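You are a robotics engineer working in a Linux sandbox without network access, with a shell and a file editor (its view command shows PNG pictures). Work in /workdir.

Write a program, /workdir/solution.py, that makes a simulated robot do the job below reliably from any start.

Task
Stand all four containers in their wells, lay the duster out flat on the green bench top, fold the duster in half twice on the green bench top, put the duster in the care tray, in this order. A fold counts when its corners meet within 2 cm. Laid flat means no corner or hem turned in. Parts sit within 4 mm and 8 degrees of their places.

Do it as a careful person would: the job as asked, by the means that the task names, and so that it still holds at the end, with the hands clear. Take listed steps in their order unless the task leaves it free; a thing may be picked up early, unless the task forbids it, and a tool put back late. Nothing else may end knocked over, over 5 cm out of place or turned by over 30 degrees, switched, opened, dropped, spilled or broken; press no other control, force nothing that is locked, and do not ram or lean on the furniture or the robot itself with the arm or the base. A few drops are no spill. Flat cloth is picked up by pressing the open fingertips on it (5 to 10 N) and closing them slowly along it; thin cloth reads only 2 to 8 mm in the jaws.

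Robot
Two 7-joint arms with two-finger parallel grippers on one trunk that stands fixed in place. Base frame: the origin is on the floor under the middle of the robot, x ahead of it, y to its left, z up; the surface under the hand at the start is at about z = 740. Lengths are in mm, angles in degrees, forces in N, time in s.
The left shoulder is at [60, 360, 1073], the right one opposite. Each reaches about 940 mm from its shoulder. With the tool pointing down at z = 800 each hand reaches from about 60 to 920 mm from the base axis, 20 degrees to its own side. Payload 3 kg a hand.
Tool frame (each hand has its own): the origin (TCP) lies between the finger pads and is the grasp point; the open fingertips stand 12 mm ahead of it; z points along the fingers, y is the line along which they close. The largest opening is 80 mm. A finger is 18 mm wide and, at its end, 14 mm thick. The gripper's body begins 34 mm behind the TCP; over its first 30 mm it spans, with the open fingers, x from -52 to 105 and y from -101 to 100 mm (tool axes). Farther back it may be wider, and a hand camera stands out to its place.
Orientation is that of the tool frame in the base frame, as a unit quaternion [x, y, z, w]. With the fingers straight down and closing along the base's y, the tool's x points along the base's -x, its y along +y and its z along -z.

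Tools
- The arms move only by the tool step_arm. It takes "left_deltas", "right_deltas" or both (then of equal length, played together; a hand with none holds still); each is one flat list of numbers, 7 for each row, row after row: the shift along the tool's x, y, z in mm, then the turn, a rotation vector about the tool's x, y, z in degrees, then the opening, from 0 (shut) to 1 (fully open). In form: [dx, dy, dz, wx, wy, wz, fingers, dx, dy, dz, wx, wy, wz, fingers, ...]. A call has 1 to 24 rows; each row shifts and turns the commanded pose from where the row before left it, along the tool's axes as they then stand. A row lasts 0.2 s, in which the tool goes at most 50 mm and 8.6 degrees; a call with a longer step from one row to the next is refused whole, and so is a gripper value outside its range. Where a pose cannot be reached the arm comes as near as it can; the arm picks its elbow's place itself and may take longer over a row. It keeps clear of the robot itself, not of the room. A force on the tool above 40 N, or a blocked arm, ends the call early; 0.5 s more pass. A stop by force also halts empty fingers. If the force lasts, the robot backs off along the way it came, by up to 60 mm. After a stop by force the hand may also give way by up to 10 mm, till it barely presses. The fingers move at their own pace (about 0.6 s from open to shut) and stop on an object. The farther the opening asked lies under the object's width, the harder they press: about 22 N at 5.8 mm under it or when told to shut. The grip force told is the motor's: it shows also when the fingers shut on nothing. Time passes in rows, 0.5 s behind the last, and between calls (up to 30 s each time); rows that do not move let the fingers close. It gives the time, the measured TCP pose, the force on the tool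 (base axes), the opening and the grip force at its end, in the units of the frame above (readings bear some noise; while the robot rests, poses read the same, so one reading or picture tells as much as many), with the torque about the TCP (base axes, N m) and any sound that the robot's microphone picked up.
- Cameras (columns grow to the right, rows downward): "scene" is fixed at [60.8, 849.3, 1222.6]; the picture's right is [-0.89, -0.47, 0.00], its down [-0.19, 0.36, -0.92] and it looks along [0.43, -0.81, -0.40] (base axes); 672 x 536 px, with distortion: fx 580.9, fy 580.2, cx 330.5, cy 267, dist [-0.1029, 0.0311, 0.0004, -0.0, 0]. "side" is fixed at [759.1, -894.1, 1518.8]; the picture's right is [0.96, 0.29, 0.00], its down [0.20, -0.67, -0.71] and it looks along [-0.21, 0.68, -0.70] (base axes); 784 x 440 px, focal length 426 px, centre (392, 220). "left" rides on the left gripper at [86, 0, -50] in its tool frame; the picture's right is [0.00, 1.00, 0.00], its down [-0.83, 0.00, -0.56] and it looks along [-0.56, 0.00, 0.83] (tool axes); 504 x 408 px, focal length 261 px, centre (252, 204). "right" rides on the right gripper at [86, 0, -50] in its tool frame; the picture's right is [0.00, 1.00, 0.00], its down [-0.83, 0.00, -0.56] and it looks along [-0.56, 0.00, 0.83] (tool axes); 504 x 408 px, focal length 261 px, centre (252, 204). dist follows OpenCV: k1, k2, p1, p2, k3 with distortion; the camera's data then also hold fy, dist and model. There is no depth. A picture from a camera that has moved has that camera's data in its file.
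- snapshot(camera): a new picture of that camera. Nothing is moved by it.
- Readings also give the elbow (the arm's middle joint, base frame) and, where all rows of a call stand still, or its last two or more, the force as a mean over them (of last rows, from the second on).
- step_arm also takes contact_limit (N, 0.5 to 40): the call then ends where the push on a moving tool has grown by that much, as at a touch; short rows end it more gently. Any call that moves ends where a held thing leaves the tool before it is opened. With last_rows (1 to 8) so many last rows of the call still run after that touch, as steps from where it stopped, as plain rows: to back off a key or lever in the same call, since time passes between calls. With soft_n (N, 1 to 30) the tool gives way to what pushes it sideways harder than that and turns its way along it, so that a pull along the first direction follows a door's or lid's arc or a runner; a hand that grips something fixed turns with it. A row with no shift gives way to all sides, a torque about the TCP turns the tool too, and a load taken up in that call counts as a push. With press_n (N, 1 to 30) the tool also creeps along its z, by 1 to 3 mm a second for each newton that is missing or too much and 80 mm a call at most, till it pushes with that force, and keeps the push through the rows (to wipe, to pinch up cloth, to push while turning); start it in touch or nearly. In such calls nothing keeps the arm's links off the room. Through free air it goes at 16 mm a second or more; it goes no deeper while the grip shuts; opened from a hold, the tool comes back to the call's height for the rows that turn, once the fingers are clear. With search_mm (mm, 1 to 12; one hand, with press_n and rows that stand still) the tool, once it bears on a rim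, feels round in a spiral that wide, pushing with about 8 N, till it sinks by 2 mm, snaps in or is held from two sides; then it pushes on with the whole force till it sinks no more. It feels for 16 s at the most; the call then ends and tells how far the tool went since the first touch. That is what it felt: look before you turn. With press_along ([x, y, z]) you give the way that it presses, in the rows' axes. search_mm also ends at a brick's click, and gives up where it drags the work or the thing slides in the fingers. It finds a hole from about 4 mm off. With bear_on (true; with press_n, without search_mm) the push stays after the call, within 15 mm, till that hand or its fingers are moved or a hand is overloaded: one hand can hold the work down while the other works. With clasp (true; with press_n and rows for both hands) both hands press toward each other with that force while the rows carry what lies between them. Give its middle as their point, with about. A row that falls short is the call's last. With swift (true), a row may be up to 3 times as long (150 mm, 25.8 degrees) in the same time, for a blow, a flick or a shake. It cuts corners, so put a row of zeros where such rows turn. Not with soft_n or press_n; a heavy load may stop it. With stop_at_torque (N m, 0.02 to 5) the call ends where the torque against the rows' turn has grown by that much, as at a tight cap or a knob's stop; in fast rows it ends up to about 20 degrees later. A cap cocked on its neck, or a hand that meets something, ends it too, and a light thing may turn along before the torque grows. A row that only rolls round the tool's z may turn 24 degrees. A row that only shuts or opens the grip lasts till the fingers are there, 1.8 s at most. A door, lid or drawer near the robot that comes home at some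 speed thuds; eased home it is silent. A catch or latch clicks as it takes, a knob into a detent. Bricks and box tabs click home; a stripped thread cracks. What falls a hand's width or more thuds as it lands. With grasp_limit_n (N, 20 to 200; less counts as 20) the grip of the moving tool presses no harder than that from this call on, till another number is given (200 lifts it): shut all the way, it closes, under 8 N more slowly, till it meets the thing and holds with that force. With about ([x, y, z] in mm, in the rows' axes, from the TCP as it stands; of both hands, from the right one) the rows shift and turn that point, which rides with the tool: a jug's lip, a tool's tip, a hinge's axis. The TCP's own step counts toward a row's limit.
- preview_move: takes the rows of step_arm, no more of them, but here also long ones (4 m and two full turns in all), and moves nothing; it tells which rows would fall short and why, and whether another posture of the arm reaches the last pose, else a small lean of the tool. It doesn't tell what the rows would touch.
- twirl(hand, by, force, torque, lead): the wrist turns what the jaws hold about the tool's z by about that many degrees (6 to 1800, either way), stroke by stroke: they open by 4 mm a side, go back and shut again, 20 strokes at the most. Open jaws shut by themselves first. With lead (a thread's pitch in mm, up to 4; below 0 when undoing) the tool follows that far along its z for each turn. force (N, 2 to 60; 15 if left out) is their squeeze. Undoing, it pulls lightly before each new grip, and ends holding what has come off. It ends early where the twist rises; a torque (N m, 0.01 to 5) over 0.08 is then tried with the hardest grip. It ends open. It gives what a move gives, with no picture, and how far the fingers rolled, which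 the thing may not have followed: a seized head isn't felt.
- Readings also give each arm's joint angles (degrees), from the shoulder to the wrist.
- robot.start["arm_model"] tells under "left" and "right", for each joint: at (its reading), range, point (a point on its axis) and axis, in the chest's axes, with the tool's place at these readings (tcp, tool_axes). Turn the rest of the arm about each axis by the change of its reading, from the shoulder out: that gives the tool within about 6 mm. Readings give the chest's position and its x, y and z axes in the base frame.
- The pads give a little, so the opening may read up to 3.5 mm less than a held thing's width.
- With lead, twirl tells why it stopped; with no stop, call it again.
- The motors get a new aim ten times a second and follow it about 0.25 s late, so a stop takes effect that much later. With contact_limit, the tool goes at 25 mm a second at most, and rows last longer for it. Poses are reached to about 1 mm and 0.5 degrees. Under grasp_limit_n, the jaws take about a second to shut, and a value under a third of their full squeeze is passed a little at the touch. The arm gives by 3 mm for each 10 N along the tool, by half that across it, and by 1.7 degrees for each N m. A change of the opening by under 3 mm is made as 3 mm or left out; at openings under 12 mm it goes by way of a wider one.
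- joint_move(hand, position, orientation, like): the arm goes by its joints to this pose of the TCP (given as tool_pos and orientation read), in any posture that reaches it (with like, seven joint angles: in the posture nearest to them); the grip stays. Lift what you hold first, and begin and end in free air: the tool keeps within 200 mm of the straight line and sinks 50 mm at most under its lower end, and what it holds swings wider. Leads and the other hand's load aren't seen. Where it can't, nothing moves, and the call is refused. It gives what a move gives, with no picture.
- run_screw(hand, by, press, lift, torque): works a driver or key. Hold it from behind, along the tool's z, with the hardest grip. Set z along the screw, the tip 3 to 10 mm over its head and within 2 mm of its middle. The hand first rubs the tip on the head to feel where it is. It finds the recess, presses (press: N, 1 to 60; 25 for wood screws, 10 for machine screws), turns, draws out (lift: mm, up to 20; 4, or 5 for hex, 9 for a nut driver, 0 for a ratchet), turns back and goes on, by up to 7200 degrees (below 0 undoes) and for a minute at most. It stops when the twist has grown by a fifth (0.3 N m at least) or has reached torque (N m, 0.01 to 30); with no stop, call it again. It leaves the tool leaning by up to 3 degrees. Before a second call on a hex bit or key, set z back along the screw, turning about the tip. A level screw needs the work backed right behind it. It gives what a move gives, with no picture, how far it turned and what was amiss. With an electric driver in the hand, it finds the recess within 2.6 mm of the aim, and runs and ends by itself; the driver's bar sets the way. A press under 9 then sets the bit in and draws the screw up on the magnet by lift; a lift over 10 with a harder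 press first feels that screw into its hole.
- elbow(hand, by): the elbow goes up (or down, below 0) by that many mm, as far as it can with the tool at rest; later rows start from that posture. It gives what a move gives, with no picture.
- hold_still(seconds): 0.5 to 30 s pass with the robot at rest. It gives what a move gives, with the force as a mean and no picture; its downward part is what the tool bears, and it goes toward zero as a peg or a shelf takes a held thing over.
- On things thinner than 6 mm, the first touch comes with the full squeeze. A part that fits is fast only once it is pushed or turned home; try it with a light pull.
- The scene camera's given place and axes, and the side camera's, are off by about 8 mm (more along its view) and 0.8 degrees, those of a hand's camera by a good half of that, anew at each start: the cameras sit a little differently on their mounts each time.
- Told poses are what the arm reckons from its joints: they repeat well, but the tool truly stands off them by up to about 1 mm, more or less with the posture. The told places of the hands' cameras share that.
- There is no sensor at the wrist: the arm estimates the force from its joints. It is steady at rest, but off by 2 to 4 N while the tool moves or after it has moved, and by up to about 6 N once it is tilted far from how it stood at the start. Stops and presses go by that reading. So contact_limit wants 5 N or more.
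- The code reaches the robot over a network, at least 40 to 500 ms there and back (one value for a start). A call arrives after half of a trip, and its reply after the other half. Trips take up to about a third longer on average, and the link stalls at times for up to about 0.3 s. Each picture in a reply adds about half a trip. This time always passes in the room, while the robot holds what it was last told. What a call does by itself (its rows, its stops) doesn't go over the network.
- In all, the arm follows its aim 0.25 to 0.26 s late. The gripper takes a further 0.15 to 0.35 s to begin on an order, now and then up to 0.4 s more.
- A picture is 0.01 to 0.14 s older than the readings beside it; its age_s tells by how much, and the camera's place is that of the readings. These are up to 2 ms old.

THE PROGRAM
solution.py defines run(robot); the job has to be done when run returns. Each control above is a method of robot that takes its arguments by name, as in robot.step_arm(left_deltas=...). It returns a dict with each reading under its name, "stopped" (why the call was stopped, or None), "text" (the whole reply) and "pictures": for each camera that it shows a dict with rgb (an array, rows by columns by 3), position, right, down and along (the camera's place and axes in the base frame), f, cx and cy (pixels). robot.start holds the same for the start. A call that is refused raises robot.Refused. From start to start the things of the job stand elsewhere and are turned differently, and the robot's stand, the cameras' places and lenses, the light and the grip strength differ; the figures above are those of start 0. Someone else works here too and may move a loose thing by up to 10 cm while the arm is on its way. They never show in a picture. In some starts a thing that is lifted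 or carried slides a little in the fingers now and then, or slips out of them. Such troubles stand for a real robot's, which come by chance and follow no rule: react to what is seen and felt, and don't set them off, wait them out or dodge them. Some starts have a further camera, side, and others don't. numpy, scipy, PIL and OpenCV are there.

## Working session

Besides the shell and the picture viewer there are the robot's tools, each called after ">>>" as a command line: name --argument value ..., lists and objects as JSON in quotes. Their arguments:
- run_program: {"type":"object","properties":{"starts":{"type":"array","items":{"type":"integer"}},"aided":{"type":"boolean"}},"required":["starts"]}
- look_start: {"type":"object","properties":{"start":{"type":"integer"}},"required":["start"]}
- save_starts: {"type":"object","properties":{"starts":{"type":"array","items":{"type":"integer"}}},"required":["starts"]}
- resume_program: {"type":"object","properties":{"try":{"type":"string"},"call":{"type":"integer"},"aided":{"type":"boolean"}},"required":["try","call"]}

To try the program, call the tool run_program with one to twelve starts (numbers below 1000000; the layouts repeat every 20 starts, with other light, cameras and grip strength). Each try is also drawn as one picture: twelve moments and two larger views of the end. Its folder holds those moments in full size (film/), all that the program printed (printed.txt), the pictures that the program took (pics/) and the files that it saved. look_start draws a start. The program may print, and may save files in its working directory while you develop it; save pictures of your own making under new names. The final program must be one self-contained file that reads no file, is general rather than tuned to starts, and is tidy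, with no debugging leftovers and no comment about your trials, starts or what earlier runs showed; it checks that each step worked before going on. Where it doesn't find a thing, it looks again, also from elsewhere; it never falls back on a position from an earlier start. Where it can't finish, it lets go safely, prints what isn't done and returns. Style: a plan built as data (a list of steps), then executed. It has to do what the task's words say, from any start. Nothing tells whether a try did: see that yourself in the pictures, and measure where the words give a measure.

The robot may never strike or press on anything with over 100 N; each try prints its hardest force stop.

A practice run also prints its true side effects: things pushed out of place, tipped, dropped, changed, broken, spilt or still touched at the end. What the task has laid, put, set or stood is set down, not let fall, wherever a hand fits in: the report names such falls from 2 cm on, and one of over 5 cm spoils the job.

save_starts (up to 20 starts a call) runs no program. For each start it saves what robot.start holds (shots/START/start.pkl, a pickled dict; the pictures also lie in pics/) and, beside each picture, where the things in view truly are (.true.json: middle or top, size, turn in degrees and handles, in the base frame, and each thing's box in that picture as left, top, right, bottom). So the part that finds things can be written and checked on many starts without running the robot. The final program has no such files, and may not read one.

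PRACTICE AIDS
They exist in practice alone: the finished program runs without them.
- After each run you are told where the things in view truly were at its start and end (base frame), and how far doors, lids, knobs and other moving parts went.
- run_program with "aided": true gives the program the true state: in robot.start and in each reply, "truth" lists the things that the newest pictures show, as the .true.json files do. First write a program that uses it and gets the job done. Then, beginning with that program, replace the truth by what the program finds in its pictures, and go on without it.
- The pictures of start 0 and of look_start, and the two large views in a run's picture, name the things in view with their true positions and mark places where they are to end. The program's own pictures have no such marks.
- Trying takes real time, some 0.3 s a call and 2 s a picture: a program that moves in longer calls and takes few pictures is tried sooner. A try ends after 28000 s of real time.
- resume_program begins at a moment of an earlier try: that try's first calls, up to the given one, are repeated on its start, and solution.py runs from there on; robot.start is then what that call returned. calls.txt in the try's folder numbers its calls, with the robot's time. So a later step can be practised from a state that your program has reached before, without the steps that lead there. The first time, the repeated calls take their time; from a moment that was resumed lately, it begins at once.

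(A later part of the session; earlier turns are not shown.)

```bash
cd /workdir; cat src/f_bench.py src/g_containers.py
```

```text
# ---------------------------------------------------------------- knowing the bench

def camera_pose(camera, yaw, pitch):
    rotation = attitude(yaw, pitch)
    return Pose(np.array(camera, float) - rotation.apply(CAMERA_ON_TOOL), rotation, FULL_OPENING)


class Job(Arms):
    """The arms, and what they have seen and done so far."""

    def __init__(self, robot):
        super().__init__(robot)
        self.mounts = {hand: np.zeros(6) for hand in HANDS}
        self.tints = dict.fromkeys(HANDS)
        self.front = self.end = self.tray = self.duster_at = self.packet_angle = None
        self.stowed = []
        self.chance = np.random.default_rng(0)      # varies a choice, so that a second try differs from the first

    def picture(self, hand):
        return View(self.call("snapshot", camera=hand)["pictures"][hand], self.mounts[hand], self.tints[hand])

    def viewpoint(self, hand, xy, height=420, yaw=0):
        """A pose from which the camera has xy in the middle of its free view, from as nearly above as can be."""
        back = unit(SHOULDER[hand][:2] - xy)
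        for distance in range(0, 600, 10):
            slant = np.degrees(np.arctan2(-distance * back @ towards(yaw), height))
            pose = camera_pose(at(xy + back * distance, BENCH_Z + height), yaw, slant - 22)
            if reaches(hand, pose) and pose.place[0] < self.wall - 200:
                break
        return pose

    def look(self, hand, xy, height=420):
        self.travel({hand: self.viewpoint(hand, np.array(xy, float), height)}, rest=1)
        return self.picture(hand)

    def look_with_both(self, poses):
        self.travel(poses, rest=1)
        return {hand: self.picture(hand) for hand in HANDS}

    def track_tray(self, view):
        """Update the tray's pose from this picture; gives how far it is from where it was thought to be."""
        known = self.tray
        wells = [container.well for container in CONTAINERS if container not in self.stowed]
        tray, share = fit_tray(view, known, wells)
        if share < 0.45:
            rough = rough_tray(view, (*known.middle - 330, *known.middle + 330), known.angle + np.arange(-40, 41, 4))
            tray, share = fit_tray(view, rough, wells) if rough else (None, 0)
        if share < 0.3:
            raise Setback("the tray is not in sight")
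        self.tray = tray
        return norm(tray.spot(TRAY_CORNERS) - known.spot(TRAY_CORNERS)).max()

    def see_tray(self):
        for shift in (0, 120, -120):
            try:
                view = self.look("right", self.tray.middle + [0, shift], 360)
                self.track_tray(view)
                return view
            except Setback as setback:
                trouble = setback
        raise trouble

    def see_duster(self, hand=None, z=BENCH_Z + 2):
        """The duster's outline; the camera follows it up until all of it is in the picture."""
        others = [np.array([self.front + 250, y]) for y in (self.middle_y(260), self.end - 150, self.tray.middle[1])]
        cloth = None
        for height in (420, 440, 460, 460, 460):
            looker = hand or ("left" if self.duster_at[1] > 40 else "right")
            if not hand:
                self.park(OTHER[looker])
            view = self.look(looker, self.duster_at, height)
            try:
                cloth = Cloth(view, z)
            except Setback:
                self.duster_at = others[0]
                others = others[1:] + others[:1]
                continue
            self.duster_at = (cloth.outline.min(0) + cloth.outline.max(0)) / 2
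            if cloth.whole or height == 460:
                return cloth
        raise Setback("the duster is not in sight")

    def middle_y(self, room, least=0.0):
        """Where to work: before the robot's middle, but with so much room to the tray."""
        return max(least, self.tray.spot(TRAY_CORNERS)[:, 1].max() + room)

    def well(self, container):
        return self.tray.spot(container.well[:2])

    def obstacles(self, sightings=()):
        """Points on the tray, on the containers in it, and on the sighted ones, given as (container, sighting)."""
        rim = np.linspace(TRAY_CORNERS, np.roll(TRAY_CORNERS, 1, 0), 50).reshape(-1, 2)
        block = np.stack(np.meshgrid(np.arange(80, 150, 8), np.arange(-120, 121, 8)), -1).reshape(-1, 2)
        return np.vstack([at(self.tray.spot(np.vstack([rim, rim * 0.93, block])), TRAY_TOP),
                          *(surface(container, at(self.well(container), TRAY_FLOOR), UP) for container in self.stowed),
                          *(surface(container, seen.foot, seen.axis) for container, seen in sightings)])

    def clearance(self, pose, obstacles):
        """How far the fingers and the gripper's body stay from the obstacles, and the body from bench and wall."""
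        inner = pose.opening / 2
        boxes = np.array([BODY, [[-9, inner, -34], [9, inner + 18, FINGERTIP]], [[-9, -inner - 18, -34], [9, -inner, FINGERTIP]]])
        local = pose.attitude.inv().apply(obstacles - pose.place)
        gaps = norm(np.maximum(np.maximum(boxes[:, :1] - local, local - boxes[:, 1:]), 0))
        corners = pose.place + pose.attitude.apply(list(product(*BODY.T)))
        return min(gaps.min(), self.wall - 8 - corners[:, 0].max(), corners[:, 2].min() - BENCH_Z)

    def let_go(self):
        """Set down whatever the hands hold, gently, and take them out of the way."""
        self.play({hand: [self.pose(hand)] * 5 for hand in HANDS})
        holding = sorted((hand for hand in HANDS if self.holds(hand)), key=lambda hand: self.place(hand)[2])
        if len(holding) == 2 and self.place(holding[1])[2] - self.place(holding[0])[2] > 60:
            self.go(holding.pop(0), Pose(opening=FULL_OPENING), rest=2)
        for hand in HANDS:
            if hand not in holding:
                self.park(hand)
        if holding and len(self.stowed) == len(CONTAINERS):
            self.put_down_duster(holding)
        elif holding:
            self.touch(holding[0], at([0, 0], BENCH_Z + 14 - self.place(holding[0])[2]))
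            self.play(self.tracks({holding[0]: [Pose(opening=min(self.width(holding[0]) + 24, FULL_OPENING))]}, 30, 2))
        for hand in holding:
            self.park(hand)

    def put_down_duster(self, hands):
        """Lower the duster that these hands hold, well onto the bench if it hangs, and let it go."""
        middle = np.mean([self.place(hand) for hand in hands], 0)
        safe = np.clip(middle[:2], [self.front + 150, self.middle_y(200, -np.inf)], [self.front + 300, self.end - 200])
        shift, ways = at(safe - middle[:2], 0) * (middle[2] > BENCH_Z + 130), {}
        for hand in hands:
            place, upright = self.place(hand) + shift, attitude(yaw_of(hand, self.pose(hand).attitude))
            ways[hand] = [Pose(place), leaning(hand, Pose(at(place, min(place[2], TRAY_TOP + 20)), upright)), Pose(opening=FULL_OPENING)]
        self.play(self.tracks(ways, 30, 3))
        self.rise(hands, 150)


def survey(job):
    """Find the bench's edges and the tray, and learn from several views of them how the hand cameras sit."""
    views = job.look_with_both({hand: camera_pose([400, SIDE[hand] * 260, 1160], 0, -22) for hand in HANDS})
    bench = np.vstack([bench_pixels(view) for view in views.values()])
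    if len(bench) < 20000:
        raise Setback("the bench is not in sight")
    front, end = np.percentile(bench[:, 0], 0.2), np.percentile(bench[:, 1], 99.8)

    views = job.look_with_both({hand: job.viewpoint(hand, np.array([front + 220, y])) for hand, y in (("left", end - 200), ("right", -330))})
    job.tints = {hand: view.tint for hand, view in views.items()}
    job.wall = np.percentile(bench_pixels(views["left"])[:, 0], 99.7)
    tray = rough_tray(views["right"], (front - 30, -800, job.wall, 100), range(-24, 25, 4))
    if tray is None:
        raise Setback("the tray is not in sight")
    tray = fit_tray(views["right"], tray, [container.well for container in CONTAINERS])[0]

    lanes = {"left": max(end - 140, 200), "right": min(tray.middle[1] + 60, -200)}
    shots = [views]
    for inward, z, yaw in SURVEY_VIEWS:
        shots.append(job.look_with_both({hand: camera_pose([min(front + inward, 720 if yaw < 0 else 620), y, z], -SIDE[hand] * yaw, -22)
                                         for hand, y in lanes.items()}))
    fits = {hand: fit_mount([views[hand] for views in shots], front, end, tray) for hand in HANDS}
    job.mounts = {hand: fit[0] for hand, fit in fits.items()}
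    job.front, job.end = np.mean([fit[1] for fit in fits.values()]), fits["left"][2]
    job.tray = tray
    job.track_tray(shots[0]["right"])
    job.duster_at = np.array([job.front + 250, job.middle_y(200)])


# ---------------------------------------------------------------- standing the containers in their wells

@dataclass
class Grasp:
    hand: str
    pose: Pose
    width: float
    landing: Rotation       # the hand's attitude, but for its yaw, when it sets the container down
    stands: bool            # whether the container will stand then
    merit: float

    @property
    def upright(self):
        return self.stands and self.landing.apply(-UP)[2] > 0.999


def at_ease(hand, pose):
    """Whether the arm gets there without stretching, folding up or twisting its wrist to the stop."""
    wrist = pose.place - pose.attitude.apply([0, 0, WRIST])
    return (380 < norm(wrist - SHOULDER[hand]) < WRIST_REACH - 10 and wrist[0] > 200 and SIDE[hand] * wrist[1] > -290
            and abs(yaw_of(hand, pose.attitude) - YAW_MIDDLE[hand]) < 140)


def merit(job, hand, pose, obstacles):
    """How good a pose is to come down to from above; -inf if it will not do."""
    if not (at_ease(hand, pose) and at_ease(hand, pose.shifted(UP * HOVER))):
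        return -np.inf
    room = min(job.clearance(pose.shifted(UP * height), obstacles) for height in (0, 30, 60))
    return min(room, 20) - abs(yaw_of(hand, pose.attitude) - YAW_MIDDLE[hand] / 2) / 40 if room > 4 else -np.inf


def standing_grips(container, seen):
    """(pose, width, landing attitude, stands then, bonus) for a container that stands."""
    width = 2 * container.slice(container.grip_height - FINGERTIP, container.height).radius
    for pitch, yaw in product((0, 12, 21, 29), range(0, 360, 15)):
        yield Pose(seen.foot + UP * container.grip_height, attitude(yaw, pitch), width + 24), width, attitude(0, pitch), True, -pitch


def lying_grips(container, seen):
    """The same for one that lies: a grip that will stand it up, and others that can only move it."""
    width, level, yaw = 2 * container.radius, seen.foot[2] - container.radius, heading(seen.axis)
    pitch, along, height = container.lying_grip
    yield Pose(at(seen.foot + seen.axis * along, level + height), attitude(yaw, pitch), width + 24), width, attitude(0, pitch + 90), True, 40
    fingertips = list(product((-9, 9), (-width / 2 - 22, width / 2 + 22), [FINGERTIP]))
    for half, pitch, roll, along in product((0, 180), (-26, -14, 0, 9, 18), (-16, -8, 0, 8, 16), (18, 30, 42)):
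        landing = attitude(0, pitch) * turn("x", roll)
        back = max(2.5 - container.radius - landing.apply(fingertips)[:, 2].min(), 0) / landing.apply(-UP)[2]
        rotation = turn("z", yaw + half) * landing
        if back < 9:
            pose = Pose(seen.foot + seen.axis * along - rotation.apply(UP * back), rotation, width + 16)
            yield pose, width, landing, False, -np.hypot(pitch, roll) - abs(along - 30) / 3


def grasps(job, container, scene):
    """The ways to take hold of a container that keep clear of everything else, the best first."""
    seen = scene[container]
    obstacles = job.obstacles(item for item in scene.items() if item[0] != container)
    body = surface(container, seen.foot, seen.axis)
    found = [Grasp(hand, pose, *rest, bonus + merit(job, hand, pose, obstacles) + 12 * (hand == "right") + job.chance.uniform(0, 1))
             for pose, *rest, bonus in (standing_grips if seen.stands else lying_grips)(container, seen)
             if rest[-1] or job.clearance(pose, body) > 2 for hand in HANDS]
    return sorted((grasp for grasp in found if grasp.merit > -np.inf), key=lambda grasp: -grasp.merit)


def sight(job, view, container):
    """The container in this picture, on the bench or in the tray's bed, but not mistaken for one in a well."""
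    seen = find_container(view, container)
    if seen and job.tray.distance(seen.foot) == 0:
        seen = find_container(view, container, TRAY_FLOOR)
    if seen and any(norm(job.well(other) - seen.foot[:2]) < 30 for other in job.stowed):
        return None
    return seen


def see_containers(job, wanted):
    """Where the containers that are still out stand or lie, and the pictures that this took."""
    missing = [container for container in CONTAINERS if container not in job.stowed]
    scene, views = {}, []
    middle, edge = job.middle_y(200), job.end - 200
    for hand, inward, y in (("left", 250, edge), ("left", 100, edge), ("right", 250, middle), ("left", 420, edge),
                            ("right", 200, job.tray.middle[1]), ("right", 420, middle), ("right", 80, middle)):
        job.park(OTHER[hand])
        views.append(job.look(hand, [job.front + inward, y], 440))
        for container in missing:
            seen = sight(job, views[-1], container)
            if seen and (container not in scene or seen.match > scene[container].match):
                scene[container] = seen
        sure = [container for container in scene if scene[container].match > 0.65]
        if wanted in sure and (len(sure) == len(missing) or len(views) > 2):
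            break
    if wanted not in scene:
        raise Setback(f"the {wanted.name} is not in sight")
    return scene, views


def can_stand_up(job, container, seen, obstacles):
    """Whether a hand can right the container that lies so, even if it should lie a little askew."""
    poses = [next(lying_grips(container, replace(seen, axis=turn("z", skew).apply(seen.axis))))[0] for skew in (-12, 12)]
    return any(all(merit(job, hand, pose, obstacles) > 4 for pose in poses) for hand in HANDS)


def set_down_pose(job, grasp, container, scene, views):
    """A hand pose that leaves the container on a free piece of bench, handy for the right hand."""
    seen, hand = scene[container], grasp.hand
    others = [item for item in scene.items() if item[0] != container]
    obstacles = job.obstacles(others)
    foot_in_hand, axis_in_hand = grasp.pose.attitude.inv().apply([seen.foot - grasp.pose.place, seen.axis])
    spots = np.array(list(product(np.arange(job.front + 70, job.wall - 130, 20), np.arange(-200, job.end - 70, 20))))
    ring = np.array([radius * towards(angle) for radius in (0, 20, 38, 55) for angle in range(0, 360, 30)])
    free = np.zeros(len(spots))
    for view in views:
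        pixels = view.project(at(spots[:, None] + ring, BENCH_Z))
        free = np.maximum(free, ((view.sample(view.masks["bench"], pixels) > 0.5) & view.shows(pixels)).mean(1))
    gap = np.min([job.tray.distance(spots)] + [norm(spots - other.foot[:2]) for _, other in others], 0)
    stretch = np.maximum(norm(spots - SHOULDER["right"][:2]) - 680, 0)
    worth = 600 * free + np.minimum(gap, 140) - stretch - norm(spots - [job.front + 170, 50]) / 10
    for spot in spots[np.argsort(-worth)][:min(250, np.sum((free > 0.95) & (gap > 50)))]:
        poses = []
        for yaw in range(0, 360, 15):
            rotation = turn("z", yaw) * grasp.landing
            axis, fingers = rotation.apply([axis_in_hand, UP])
            foot = at(spot, BENCH_Z) if grasp.stands else at(spot, BENCH_Z + container.radius) - axis * 30
            outward = fingers[2] < -0.94 or unit(fingers[:2]) @ unit(spot - SHOULDER[hand][:2]) > 0.5
            if outward and (grasp.stands or can_stand_up(job, container, Sighting(foot, axis, 1), obstacles)):
                poses.append(Pose(foot - rotation.apply(foot_in_hand), rotation, grasp.pose.opening))
        merits = [merit(job, hand, pose, obstacles) for pose in poses]
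        if max(merits, default=-np.inf) > -np.inf:
            return poses[np.argmax(merits)]
    return None


def shift(job, container, options, scene, views):
    """Move the container to a free piece of bench, standing it up if the grip allows."""
    for grasp in options[:6]:
        pose = set_down_pose(job, grasp, container, scene, views)
        if pose:
            pick_up(job, grasp, container, scene[container])
            set_down(job, grasp.hand, container, pose)
            return
    raise Setback(f"there is no free place for the {container.name}")


def pick_up(job, grasp, container, seen):
    """Look again from just above, take hold and lift.

    Gives the pose in which the hand closed, and where the camera saw the container's foot then, in tool axes.
    """
    hand = grasp.hand
    job.park(OTHER[hand])
    job.travel({hand: grasp.pose.shifted(UP * HOVER)}, rest=1)
    close = sight(job, job.picture(hand), container)
    if close is None or norm(close.foot - seen.foot) > 20 or close.axis @ seen.axis < 0.95:
        raise Setback(f"the {container.name} is not where it was")
    swing = turn("z", 0 if seen.stands else heading(close.axis) - heading(seen.axis))
    pose = Pose(close.foot + swing.apply(grasp.pose.place - seen.foot), swing * grasp.pose.attitude, grasp.pose.opening)
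    job.go(hand, pose.shifted(UP * 65), step=30)
    if job.touch(hand, pose.place - job.place(hand), 9) and norm(job.place(hand) - pose.place) > 5:
        raise Setback(f"something is in the way of the {container.name}")
    job.go(hand, Pose(opening=0), rest=1)
    if abs(job.width(hand) - grasp.width) > 4:
        job.go(hand, Pose(opening=pose.opening), rest=2)
        raise Setback(f"the fingers missed the {container.name}")
    foot, closed = close.foot, job.pose(hand)
    if close.stands:
        foot = at(fit_container(job.picture(hand), container, lambda xy: (at(xy, foot[2]), UP), foot[:2], [2, 2], FOOT)[0], foot[2])
    job.go(hand, Pose(at(pose.place, CARRY_Z + container.grip_height)), step=25)
    return pose, closed.attitude.inv().apply(foot - closed.place)


def let_off(job, hand, opening, height):
    """Open the fingers, turn them a little in case the container clings to a pad, and rise to this height."""
    job.go(hand, Pose(opening=opening), rest=3)
    pose = job.pose(hand)
    job.go(hand, Pose(pose.place - UP, turn("z", 12) * pose.attitude), pose, rest=1)
    job.go(hand, Pose(at(pose.place, height)), step=30, rest=1)


def clings(view, container):
    return view.masks[container.colour][FINGER_ROW + 20:, 130:-130].mean() > 0.03


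def set_down(job, hand, container, pose):
    for _ in range(3):
        job.travel({hand: replace(pose.shifted(UP * HOVER), opening=0)}, job.place(hand)[2])
        job.go(hand, Pose(pose.place + UP * 25), step=30, rest=1)
        job.touch(hand, -UP * 29)
        let_off(job, hand, pose.opening, pose.place[2] + HOVER)
        if not clings(job.picture(hand), container):
            return
        job.go(hand, Pose(opening=0), rest=2)
    raise Setback(f"the {container.name} clings to the fingers")


def held_foot(job, view, container, seat):
    """Where the foot of the container in the right hand is; it may have slid since it sat at seat."""
    hand = job.pose("right")
    foot, axis = hand.place + hand.attitude.apply(seat), hand.attitude.apply(-UP)
    slid, match = fit_container(view, container, lambda slid: (foot - axis * slid[0], axis), [0], [8], FOOT)
    if match < 0.5:
        raise Setback(f"the {container.name} does not sit right in the fingers")
    return foot - axis * slid[0]


def insert(job, container, seat):
    """Bring the container over its well, aim by a picture that shows both, and feel it down to the bottom."""
    for _ in range(3):
        above = Pose(at(job.well(container), CARRY_Z + container.grip_height), attitude(job.tray.angle + 90), 0)
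        job.travel({"right": above}, above.place[2], rest=1)
        view = job.picture("right")
        if job.track_tray(view) < 10:
            break
    for height in (30, 12, 12):
        offset = at(job.well(container), TRAY_TOP + height) - held_foot(job, view, container, seat)
        aim = Pose(job.place("right") + offset, above.attitude)
        job.go("right", aim, step=25, rest=2)
        if norm(offset[:2]) < 5 and height < 30:
            break
        view = job.picture("right")
        job.track_tray(view)
    bottom = aim.place[2] - height - (TRAY_TOP - TRAY_FLOOR)
    job.touch("right", at(aim.place, bottom - 6) - job.place("right"))
    if job.place("right")[2] > bottom + 6:
        job.play({"right": [job.pose("right")] * 6}, press_n=8, search_mm=5)
        if job.place("right")[2] < bottom + 16:
            job.play({"right": [job.pose("right")] * 8}, press_n=8, soft_n=3)
    if job.place("right")[2] > bottom + 6 or not job.holds("right"):
        job.go("right", Pose(at(job.place("right"), above.place[2])), step=25)
        raise Setback(f"the {container.name} did not go into its well")
    let_off(job, "right", job.width("right") + 17, above.place[2])
    view = job.picture("right")
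    if clings(view, container):
        job.go("right", Pose(opening=0), rest=2)
        raise Setback(f"the {container.name} clings to the fingers")
    if not stands_in_well(job, view, container):
        raise Setback(f"the {container.name} is not seen in its well")


def stands_in_well(job, view, container):
    showing = container.slice(TRAY_TOP - TRAY_FLOOR, container.height)
    return colour_match(view, showing, at(job.well(container), TRAY_FLOOR + job.tray.lift), UP) > 0.4


def stow(job, container):
    """Stand one container in its well; first right it, bring it near or move a neighbour away, as needed."""
    for _ in range(6):
        scene, views = see_containers(job, container)
        distances = {other: norm(seen.foot - scene[container].foot) for other, seen in scene.items()}
        nearest = sorted((other for other in scene if distances[other] < 200), key=distances.get)
        taken, options = next(((other, options) for other in nearest if (options := grasps(job, other, scene))), (None, None))
        if taken is None:
            raise Setback(f"there is no room to take the {container.name}")
        direct = [grasp for grasp in options if grasp.hand == "right" and grasp.upright]
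        if taken == container and direct:
            break
        shift(job, taken, options, scene, views)
    else:
        raise Setback(f"the {container.name} could not be brought within reach")

    origin, seat = pick_up(job, direct[0], container, scene[container])
    for tries_left in (2, 1, 0):
        try:
            insert(job, container, seat)
            break
        except Setback:
            if not job.holds("right"):
                raise
            if not tries_left:
                set_down(job, "right", container, origin)
                raise
    job.stowed.append(container)
```

```bash
cd /workdir; cat src/h_duster.py src/i_plan.py
```

```text
# ---------------------------------------------------------------- laying the duster flat

def pinch_pose(job, hand, spot, ridge):
    z = BENCH_Z + (20 if job.tray.distance(spot) > 0 else 36)
    return leaning(hand, Pose(at(spot, z), attitude(wrap(heading(ridge), -65 * SIDE[hand], 180)), PINCH_OPENING))


def can_pinch(job, spots):
    """Whether the hands reach these pinches nearly upright, on the bench, and close clear of the tray."""
    obstacles = job.obstacles()
    for hand, (spot, ridge) in spots.items():
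        pose = pinch_pose(job, hand, spot, ridge)
        fingers = spot + np.outer((-1, 1), across(ridge) * (PINCH_OPENING / 2 + 4))
        if (pose.attitude.apply(-UP)[2] < 0.99 or SIDE[hand] * spot[1] < -250 or fingers[:, 0].min() < job.front
                or fingers[:, 1].max() > job.end
                or min(job.clearance(replace(pose, opening=opening), obstacles) for opening in (0, 32, PINCH_OPENING)) < 8):
            return False
    return True


def pinch(job, spots):
    """Pinch up a ridge of cloth with each hand, hand -> (spot, direction of the ridge), and lift it a little."""
    if not can_pinch(job, spots):
        raise Setback("there is no room to pinch the duster there")
    poses = {hand: pinch_pose(job, hand, *spot) for hand, spot in spots.items()}
    job.travel({hand: leaning(hand, pose.shifted(UP * HOVER)) for hand, pose in poses.items()})
    job.move({hand: [pose.shifted(UP * 15), pose] for hand, pose in poses.items()}, step=30, rest=1)
    job.shut_pressing(spots, 8)
    job.rise(spots, 24, step=8)
    keep_hold(job, spots)


def keep_hold(job, hands):
    if not all(job.holds(hand) for hand in hands):
        raise Setback("the duster is not between the fingers")


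def release(job, hands):
    job.move({hand: [Pose(opening=FULL_OPENING)] for hand in hands}, rest=2, slack=np.inf)
    job.rise(hands, HOVER, step=25)


def abreast(middle, span, z, angle=0, tilt=0, lean=0):
    """Both hands side by side, their cameras outward; tilt swings the fingers ahead, lean toward each other."""
    return {hand: leaning(hand, Pose(at(middle + towards(angle + 90) * SIDE[hand] * span / 2, z),
                                     turn("z", angle) * turn("y", -tilt) * attitude(-90 * SIDE[hand], lean))) for hand in HANDS}


def move_abreast(job, stations, **options):
    job.move({hand: [station[hand] for station in stations] for hand in HANDS}, **options)


def lay(job, way, span, short=115):
    """Hang the duster between the hands and draw it over the bench, away from the robot (way 1) or toward it (-1).

    The hands stop so far short of where a flat duster's hem is to lie.
    """
    hem = np.array([job.front + (30 if way < 0 else CLOTH_SIDE + np.interp(job.front, (400, 490), (50, 28))), job.middle_y(260)])

    def stations(*stops):
        return [abreast(hem - [way * behind, 0], span, BENCH_Z + height) for behind, height in stops]

    move_abreast(job, stations((370, 295)), step=30, rest=3, slack=40)
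    keep_hold(job, HANDS)
    move_abreast(job, stations((345, 270), (140, 65), (short - 10, 45)), step=22, rest=1)
    move_abreast(job, stations((short - 8, 32), (short, 18)), step=5, rest=1)
    job.duster_at = hem - [way * CLOTH_SIDE / 2, 0]


def lay_from_hem(job, way):
    span = norm(job.place("left") - job.place("right")) - 3
    job.rise(HANDS, 100)
    lay(job, way, span)
    smooth_off(job, way)


def smooth_off(job, way):
    """Pull the held hem out along the bench, and stroke the pinched ridges flat while letting go."""
    for force, rows, slide, openings in ((5, 8, (3, 7), (0, 0)), (6, 11, (2, 8), (0, 72))):
        shares = np.interp(range(rows), slide, (0, 1))
        job.play({hand: [replace(job.pose(hand).shifted([way * 40 * share, 0, 0]), opening=np.interp(share, (0, 1), openings))
                         for share in shares] for hand in HANDS}, press_n=force)
    release(job, HANDS)


def slide(job, start, end, grips, z, force):
    """Slide the duster under open fingertips from one (middle, angle) to another; grips: hand -> (offset, yaw) on it."""
    def pose(hand, share):
        middle, angle = (old + (new - old) * share for old, new in zip(start, end))
        offset, yaw = grips[hand]
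        return Pose(at(middle, z) + turn("z", angle).apply(at(offset, 0)), attitude(angle + yaw), PINCH_OPENING)

    if min(job.clearance(pose(hand, share), job.obstacles()) for hand in grips for share in (0, 0.5, 1)) < 8:
        raise Setback("there is no room to slide the duster")
    job.travel({hand: leaning(hand, pose(hand, 0).shifted(UP * 90)) for hand in grips})
    job.move({hand: [pose(hand, 0)] for hand in grips}, step=35, rest=1)
    job.play({hand: [pose(hand, share) for share in np.interp(range(24), (7, 23), (0, 1))] for hand in grips}, press_n=force)
    job.rise(grips, 90)
    job.duster_at = end[0]


def hem_grips(job, cloth, hems):
    """Where both hands take the first of these hems that runs across the bench, and which way to lay the duster then."""
    for first, second in hems:
        along = unit(second - first)
        inward = across(along) * np.sign(across(along) @ (cloth.middle - first)) * (PINCH_OPENING / 2 + 8)
        ends = sorted((first + along * 14 + inward, second - along * 14 + inward), key=lambda spot: -spot[1])
        spots = {hand: pinch for hand, spot in zip(HANDS, ends) for pinch in cloth.pinches(spot, along, 24)}
        if abs(along[1]) > 0.5 and len(spots) == 2 and can_pinch(job, spots):
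            return spots, -np.sign(inward[0])
    return None


def turn_across(job, cloth, hem):
    """Slide the duster to the free middle of the bench, turned so that this hem runs across it."""
    askew = wrap(heading(hem[1] - hem[0]), 90, 180) - 90
    by = -np.sign(askew) * max(abs(askew) - 15, 0)
    side = towards(90 - by / 2)
    for radius in range(120, 90, -5):
        fingers = cloth.middle + np.array([radius * side * sign + across(side) * 34 * way for sign in (1, -1) for way in (1, -1)])
        if cloth.depth(fingers).min() > 4:
            break
    grips = {hand: (SIDE[hand] * side * radius, -by / 2 - SIDE[hand] * 90) for hand in HANDS}
    slide(job, (cloth.middle, 0), (np.array([job.front + 185, job.middle_y(260)]), by), grips, BENCH_Z + 22, 5)


def facing(hand, place, pitch, opening=None, yaw=90):
    """The hand with its camera below it, pointing at the other hand (yaw 90) or ahead (yaw 0)."""
    return Pose(np.array(place, float), attitude(-SIDE[hand] * yaw, pitch), opening)


def hanging_pose(job, hand, yaw=90):
    return facing(hand, [max(job.front + 120, 570), 0, HANGING_Z], 40, yaw=yaw)


def hang_up(job, cloth):
    """Pinch the duster near one of its ends, sparing its corners, and hold it up; gives the hand."""
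    worth = norm(cloth.outline - cloth.middle) + job.chance.normal(0, 20, 2) @ unit(cloth.outline - cloth.middle).T
    for corner in cloth.corners():
        worth -= np.maximum(70 - norm(cloth.outline - cloth.outline[corner]), 0) * 2
    for tip in cloth.outline[np.argsort(-worth)[::6]]:
        for hand, spot in product(HANDS, cloth.tip_pinches(tip)[:3]):
            if can_pinch(job, {hand: spot}):
                job.park(OTHER[hand])
                pinch(job, {hand: spot})
                job.go(hand, Pose(at(job.place(hand), 1000)), hanging_pose(job, hand), step=35, rest=3)
                return hand
    raise Setback("there is no room to pinch the duster")


def see_hanging(job, holder):
    """Points that fill the lower end of the hanging duster, as the free hand sees it from three places."""
    keep_hold(job, [holder])
    hand, top = OTHER[holder], job.place(holder)
    job.travel({hand: facing(hand, top + [-30, SIDE[hand] * 260, -290], 70, FULL_OPENING)}, rest=1)
    views = [job.picture(hand)]
    rough = lowest(carve(views, top - [0, 0, 300], (150, 0, 190), 3))
    for way in (-1, 1):
        job.go(hand, facing(hand, rough + [110 * way, SIDE[hand] * 170, 85], 75, yaw=90 + 15 * way), rest=1)
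        views.append(job.picture(hand))
    return carve(views, rough + UP * 20, (90, 120, 80), 2)


def take_in_air(job, hand, spot):
    """Come in level from the side and shut the fingers on the hanging duster; tells whether they hold it."""
    before = facing(hand, spot + [0, SIDE[hand] * 110, 0], 90, FULL_OPENING)
    job.go(hand, before)
    job.go(hand, Pose(spot), step=20, rest=1)
    job.go(hand, Pose(opening=0), rest=2)
    if not job.holds(hand):
        job.go(hand, Pose(opening=FULL_OPENING), before)
    return job.holds(hand)


def hand_over(job, holder, shape):
    """Take the lowest tip, which is a corner, with the free hand and let the duster hang from that; gives who holds it."""
    hand, top, tip = OTHER[holder], job.place(holder), lowest(shape)
    if not take_in_air(job, hand, layer(shape[norm(shape - tip) < 45], tip[2] + 17).mean(0)):
        return holder
    span = max(norm(top - tip) - 40, 180)
    job.move({each: [facing(each, top + [0, SIDE[each] * span / 2, -140], 55)] for each in HANDS}, step=30)
    job.go(holder, Pose(opening=FULL_OPENING), rest=2)
    job.move({holder: [facing(holder, top + [-30, SIDE[holder] * 330, -170], 60)], hand: [hanging_pose(job, hand)]}, step=35, rest=3)
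    return hand


def take_hem_beside_tip(job, holder):
    """Turn the hanging duster's lowest corner edge-on to the free hand and take its hem a hand's width further up.

    Gives how far apart the hands are to be for the duster to be taut between them; None if it did not work.
    """
    hand = OTHER[holder]
    for yaw in (0, 40, -35):
        job.go(holder, hanging_pose(job, holder, yaw), rest=5)
        shape = see_hanging(job, holder)
        tip = lowest(shape)
        for height in (80, 70, 60):
            points = layer(shape, tip[2] + height)
            near = points[SIDE[hand] * points[:, 1] > np.max(SIDE[hand] * points[:, 1]) - 36]
            spot = np.array([(near[:, 0].min() + near[:, 0].max()) / 2, (near[:, 1].min() + near[:, 1].max()) / 2, tip[2] + height])
            if np.ptp(points[:, 0]) < 66 and take_in_air(job, hand, spot):
                return np.hypot(CLOTH_SIDE, CLOTH_SIDE - norm(spot - tip)) - 36
    return None


def take_next_corner(job, holder):
    """Change over from the hem to the corner that now lies free on the bench, next to the one that is held."""
    hand, held = OTHER[holder], job.place(holder)[:2]
    release(job, [hand])
    cloth = Cloth(job.look(hand, [job.front + 130, held[1] - SIDE[holder] * 200], 380))
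    corners = [corner for corner in cloth.outline[cloth.corners()] if 260 < norm(corner - held) < CLOTH_SIDE + 10]
    for corner in sorted(corners, key=lambda corner: corner[0])[:1]:
        along = unit(held - corner)
        inward = across(along) * np.sign(across(along) @ (cloth.middle - corner)) * (PINCH_OPENING / 2 + 8)
        for spot in cloth.pinches(corner + along * 14 + inward, along, 24):
            pinch(job, {hand: spot})
            return
    raise Setback("no second corner lies free")


def spread_out(job, cloth):
    """Get hold of two neighbouring corners of the crumpled duster, and lay it out from them."""
    holder = hang_up(job, cloth)
    for tries in range(8):
        shape = see_hanging(job, holder)
        if tries and job.place(holder)[2] - lowest(shape)[2] > HANGS_FROM_CORNER:
            break
        holder = hand_over(job, holder, shape)
    span = take_hem_beside_tip(job, holder)
    if span is None:
        raise Setback("no hem of the hanging duster could be taken")
    move_abreast(job, [abreast(job.place(holder)[:2], span, 1150)], step=30, rest=2)
    lay(job, 1, span, 20)
    take_next_corner(job, holder)
    lay_from_hem(job, 1)


def flatten(job):
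    """Lay the duster out from a hem until it is a full square; spread it out first wherever no hem shows."""
    best, idle = 0, 0
    for _ in range(15):
        cloth = job.see_duster()
        if cloth.lies_flat():
            return
        share, hems = cloth.area / CLOTH_SIDE ** 2, cloth.hems()
        best, idle = max(best, share), 0 if share > best + 0.05 else idle + 1
        if not hems or share < 0.56 or idle > (4 if share > 0.7 else 1):
            spread_out(job, cloth)
            best = 0
        elif grips := hem_grips(job, cloth, hems):
            pinch(job, grips[0])
            lay_from_hem(job, grips[1])
        else:
            turn_across(job, cloth, hems[0])
    raise Setback("the duster will not lie flat")


# ---------------------------------------------------------------- folding the duster

def see_strip(job):
    cloth = job.see_duster()
    for box in (cloth.box(0), cloth.box(90)):
        if box.measures(CLOTH_SIDE + 3, CLOTH_SIDE / 2 + 1, 9) and box.stray < 9 and box.blunt < 9:
            return box
    raise Unfolded("the duster is not neatly folded in half")


def see_packet(job, z=BENCH_Z + 4):
    box = job.see_duster("right", z).box(job.packet_angle)
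    if not (box.measures(CLOTH_SIDE / 2 + 2, CLOTH_SIDE / 2 + 2, 13) and box.stray < 11 and box.blunt < 14):
        raise Unfolded("the duster is not neatly folded in four")
    return box


def fold_in_half(job):
    """Lift the duster by its middle line, let both halves hang over the bench's edge, and draw them back onto it."""
    cloth = job.see_duster()
    if not cloth.lies_flat():
        raise Unfolded("the duster no longer lies flat")
    near_right, far_right, far_left, near_left = cloth.box(0).corners
    ends = {"left": (near_left + far_left) / 2, "right": (near_right + far_right) / 2}
    ridge = unit(ends["left"] - ends["right"])
    pinch(job, {hand: (ends[hand] - ridge * SIDE[hand] * 13, ridge) for hand in HANDS})
    span, y = norm(job.place("left") - job.place("right")), job.middle_y(260)

    def stations(*stops):
        return [abreast(np.array([job.front + inward, y]), span, BENCH_Z + height) for inward, height in stops]

    job.rise(HANDS, BENCH_Z + 177 - job.place("left")[2])
    move_abreast(job, stations((-35, 177), (-35, 117)), step=30, rest=1)
    keep_hold(job, HANDS)
    move_abreast(job, stations((75, 107), (175, 38), (215, 22)), step=25, rest=1)
    job.move({hand: [Pose(opening=36)] for hand in HANDS}, rest=1)
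    move_abreast(job, stations((227, 70)), step=15)
    job.duster_at = np.array([job.front + 140, y])
    see_strip(job)


def scoop(job, hands, tip_height):
    """Take the hems that overhang the bench's edge, with one finger under them; hands: hand -> (y, upright attitude)."""
    tilt = turn("y", -SCOOP_TILT)

    def pose(hand, inward, height, width=FULL_OPENING, opening=FULL_OPENING):
        lower_fingertip = np.array([job.front + inward, hands[hand][0], BENCH_Z + height])
        return Pose(lower_fingertip + tilt.apply([width / 2, 0, FINGERTIP]), tilt * hands[hand][1], opening)

    job.move({hand: [Pose(np.array([job.front + 10, y, BENCH_Z + 110]), rotation, FULL_OPENING),
                     pose(hand, -35, 50), pose(hand, -35, -19)] for hand, (y, rotation) in hands.items()}, step=30, rest=1)
    job.move({hand: [pose(hand, -17, -19), pose(hand, -3, 2), pose(hand, 1, tip_height)] for hand in hands}, step=6, rest=1)
    for _ in range(3):
        width, rows = min(job.width(hand) for hand in hands), np.arange(11)
        closing = list(zip(np.interp(rows, (1, 9), (width, 3)), np.interp(rows, (-1, 7), (width, 0))))
        if not job.play({hand: [pose(hand, 1, tip_height, *widths) for widths in closing] for hand in hands}):
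            break
    keep_hold(job, hands)


def line_up_strip(job):
    """Turn the strip to point away from the robot, its open side to the left and its near end over the edge."""
    for _ in range(5):
        box, y = see_strip(job), job.middle_y(190)
        overhang = job.front - box.corners[[0, 3], 0].mean()
        if abs(box.angle) < 2.5 and abs(overhang - STRIP_OVERHANG) < 3 and abs(box.middle[1] - y) < 30:
            return box
        grips = {hand: (SIDE[hand] * np.array([110, 52]), -180 * (hand == "left")) for hand in HANDS}
        goal = np.array([job.front + box.lengths.mean() / 2 - STRIP_OVERHANG, y])
        slide(job, (box.middle, box.angle), (goal, 0), grips, BENCH_Z + 19, 5)
    raise Setback("the folded duster could not be lined up")


def fold_again(job):
    """Take the strip's near end with both hands, carry it over, and lay it on the far end."""
    near_right, far_right, far_left, near_left = line_up_strip(job).corners
    y, span = (near_left[1] + near_right[1]) / 2, 134

    def stations(*stops):
        return [abreast(np.array([job.front + inward, y]), span, BENCH_Z + height, tilt=tilt, lean=8) for inward, height, tilt in stops]

    job.travel(abreast(np.array([job.front + 60, y]), 320, BENCH_Z + 160, lean=8))
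    scoop(job, {hand: (y + SIDE[hand] * span / 2, attitude(-90 * SIDE[hand], 8)) for hand in HANDS}, 7)
    move_abreast(job, stations((10, 75, 15), (55, 110, 10), (135, 120, 0), (166, 110, 0), (196, 92, 0)), step=20, rest=1)
    keep_hold(job, HANDS)

    corners = {}
    for hand in HANDS:
        cloth = Cloth(job.picture(hand), BENCH_Z + 3)
        corners[hand] = cloth.farthest(cloth.outline @ [1, SIDE[hand]] - 1000 * (cloth.outline[:, 0] < job.place(hand)[0] + 30))
    hem = corners["left"] - corners["right"]
    angle = heading(hem) - 90
    if abs(norm(hem) - CLOTH_SIDE / 2) > 20 or abs(angle) > 15:
        raise Unfolded("the duster's far end does not lie straight")
    middle = (corners["left"] + corners["right"]) / 2
    move_abreast(job, [abreast(middle - towards(angle) * short, span, BENCH_Z + height, angle, lean=8)
                       for short, height in ((61, 75), (39, 48), (31, 30))], step=15, rest=1)
    job.move({hand: [Pose(opening=FULL_OPENING)] for hand in HANDS}, rest=3)
    job.rise(HANDS, 90, step=20)
    move_abreast(job, [abreast(np.array([job.front + 160, y]), 320, BENCH_Z + 160, lean=8)])
    job.park("left")
    job.duster_at, job.packet_angle = middle - [CLOTH_SIDE / 4, 0], 0
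    see_packet(job)


def line_up_packet(job):
    """Turn the folded duster so that the side with all four hems overhangs the bench's edge."""
    for _ in range(5):
        box, y = see_packet(job), job.middle_y(220)
        overhang = job.front - box.corners[[2, 3], 0].mean()
        if abs(box.angle - 90) < 4 and abs(overhang - PACKET_OVERHANG) < 3.5 and abs(box.middle[1] - y) < 30:
            return box
        goal = np.array([job.front + box.widths.mean() / 2 - PACKET_OVERHANG, y])
        slide(job, (box.middle, box.angle), (goal, 90), {"right": (np.zeros(2), -90)}, BENCH_Z + 24, 4)
        job.packet_angle = 90
    raise Setback("the folded duster could not be lined up")


def lay_in_tray(job):
    """Take the folded duster by its hems, draw it over the tray's rim and let it down on the bed."""
    job.park("left")
    job.see_tray()
    box, offset = line_up_packet(job), 30
    y, upright = box.corners[[2, 3], 1].mean() + offset, attitude(-90)
    job.travel({"right": Pose(np.array([job.front + 10, y, BENCH_Z + 120]), upright, FULL_OPENING)})
    scoop(job, {"right": (y, upright)}, 10)

    def pose(xy, height, angle, tilt=SCOOP_TILT):
        return Pose(at(xy, BENCH_Z + height), turn("z", angle) * turn("y", -tilt) * upright)

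    def over_tray(sideways, height, tilt=SCOOP_TILT):
        return pose(job.tray.spot(TRAY_BED + [-offset, sideways]), height, job.tray.angle + 90, tilt)

    job.go("right", pose([job.front, y], 60, 0), pose([job.front + 20, y - 40], 85, 25), pose([job.front + 80, y - 120], 95, 65),
           over_tray(160, 95), over_tray(0, 85), over_tray(-40, 60), over_tray(-55, 38, 15), step=20, rest=1)
    keep_hold(job, ["right"])
    job.go("right", Pose(opening=56), rest=2)
    job.rise(["right"], 100, step=20)
    job.see_tray()
    job.duster_at = job.tray.spot(TRAY_BED)
    box = see_packet(job, TRAY_FLOOR + 4)
    if abs(job.tray.local(box.corners) - TRAY_BED).max() > TRAY_BED_HALF:
        raise Unfolded("the duster does not lie within the tray")


def withdraw(job):
    view = job.see_tray()
    astray = [container.name for container in CONTAINERS if not stands_in_well(job, view, container)]
    for hand in HANDS:
        job.park(hand)
    if astray:
        raise Setback("not seen in the wells: " + ", ".join(astray))


# ---------------------------------------------------------------- the plan

@dataclass(frozen=True)
class Step:
    what: str
    do: Callable            # does the step and checks it; raises Setback if it did not work
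    tries: int = 4


FLATTEN = Step("lay the duster flat", flatten, 30)
PLAN = [
    Step("survey the bench", survey, 2),
    *(Step(f"stand the {container.name} in its well", partial(stow, container=container), 6) for container in CONTAINERS),
    FLATTEN,
    Step("fold the duster in half", fold_in_half, 6),
    Step("fold the duster in half again", fold_again, 6),
    Step("put the duster in the tray", lay_in_tray, 5),
    Step("check the wells and take the hands away", withdraw, 1),
]


def run(robot):
    job, setbacks, index = Job(robot), Counter(), 0
    while index < len(PLAN):
        step = PLAN[index]
        try:
            step.do(job)
            print(f"done: {step.what}")
            index += 1
        except (Setback, robot.Refused) as trouble:
            print(f"setback in '{step.what}': {trouble}")
            with suppress(Setback, robot.Refused):
                job.let_go()
            setbacks[step] += 1
            if setbacks[step] >= step.tries:
                print("not done: " + "; ".join(step.what for step in PLAN[index:]))
                return
            if isinstance(trouble, Unfolded):
                index = PLAN.index(FLATTEN)
```

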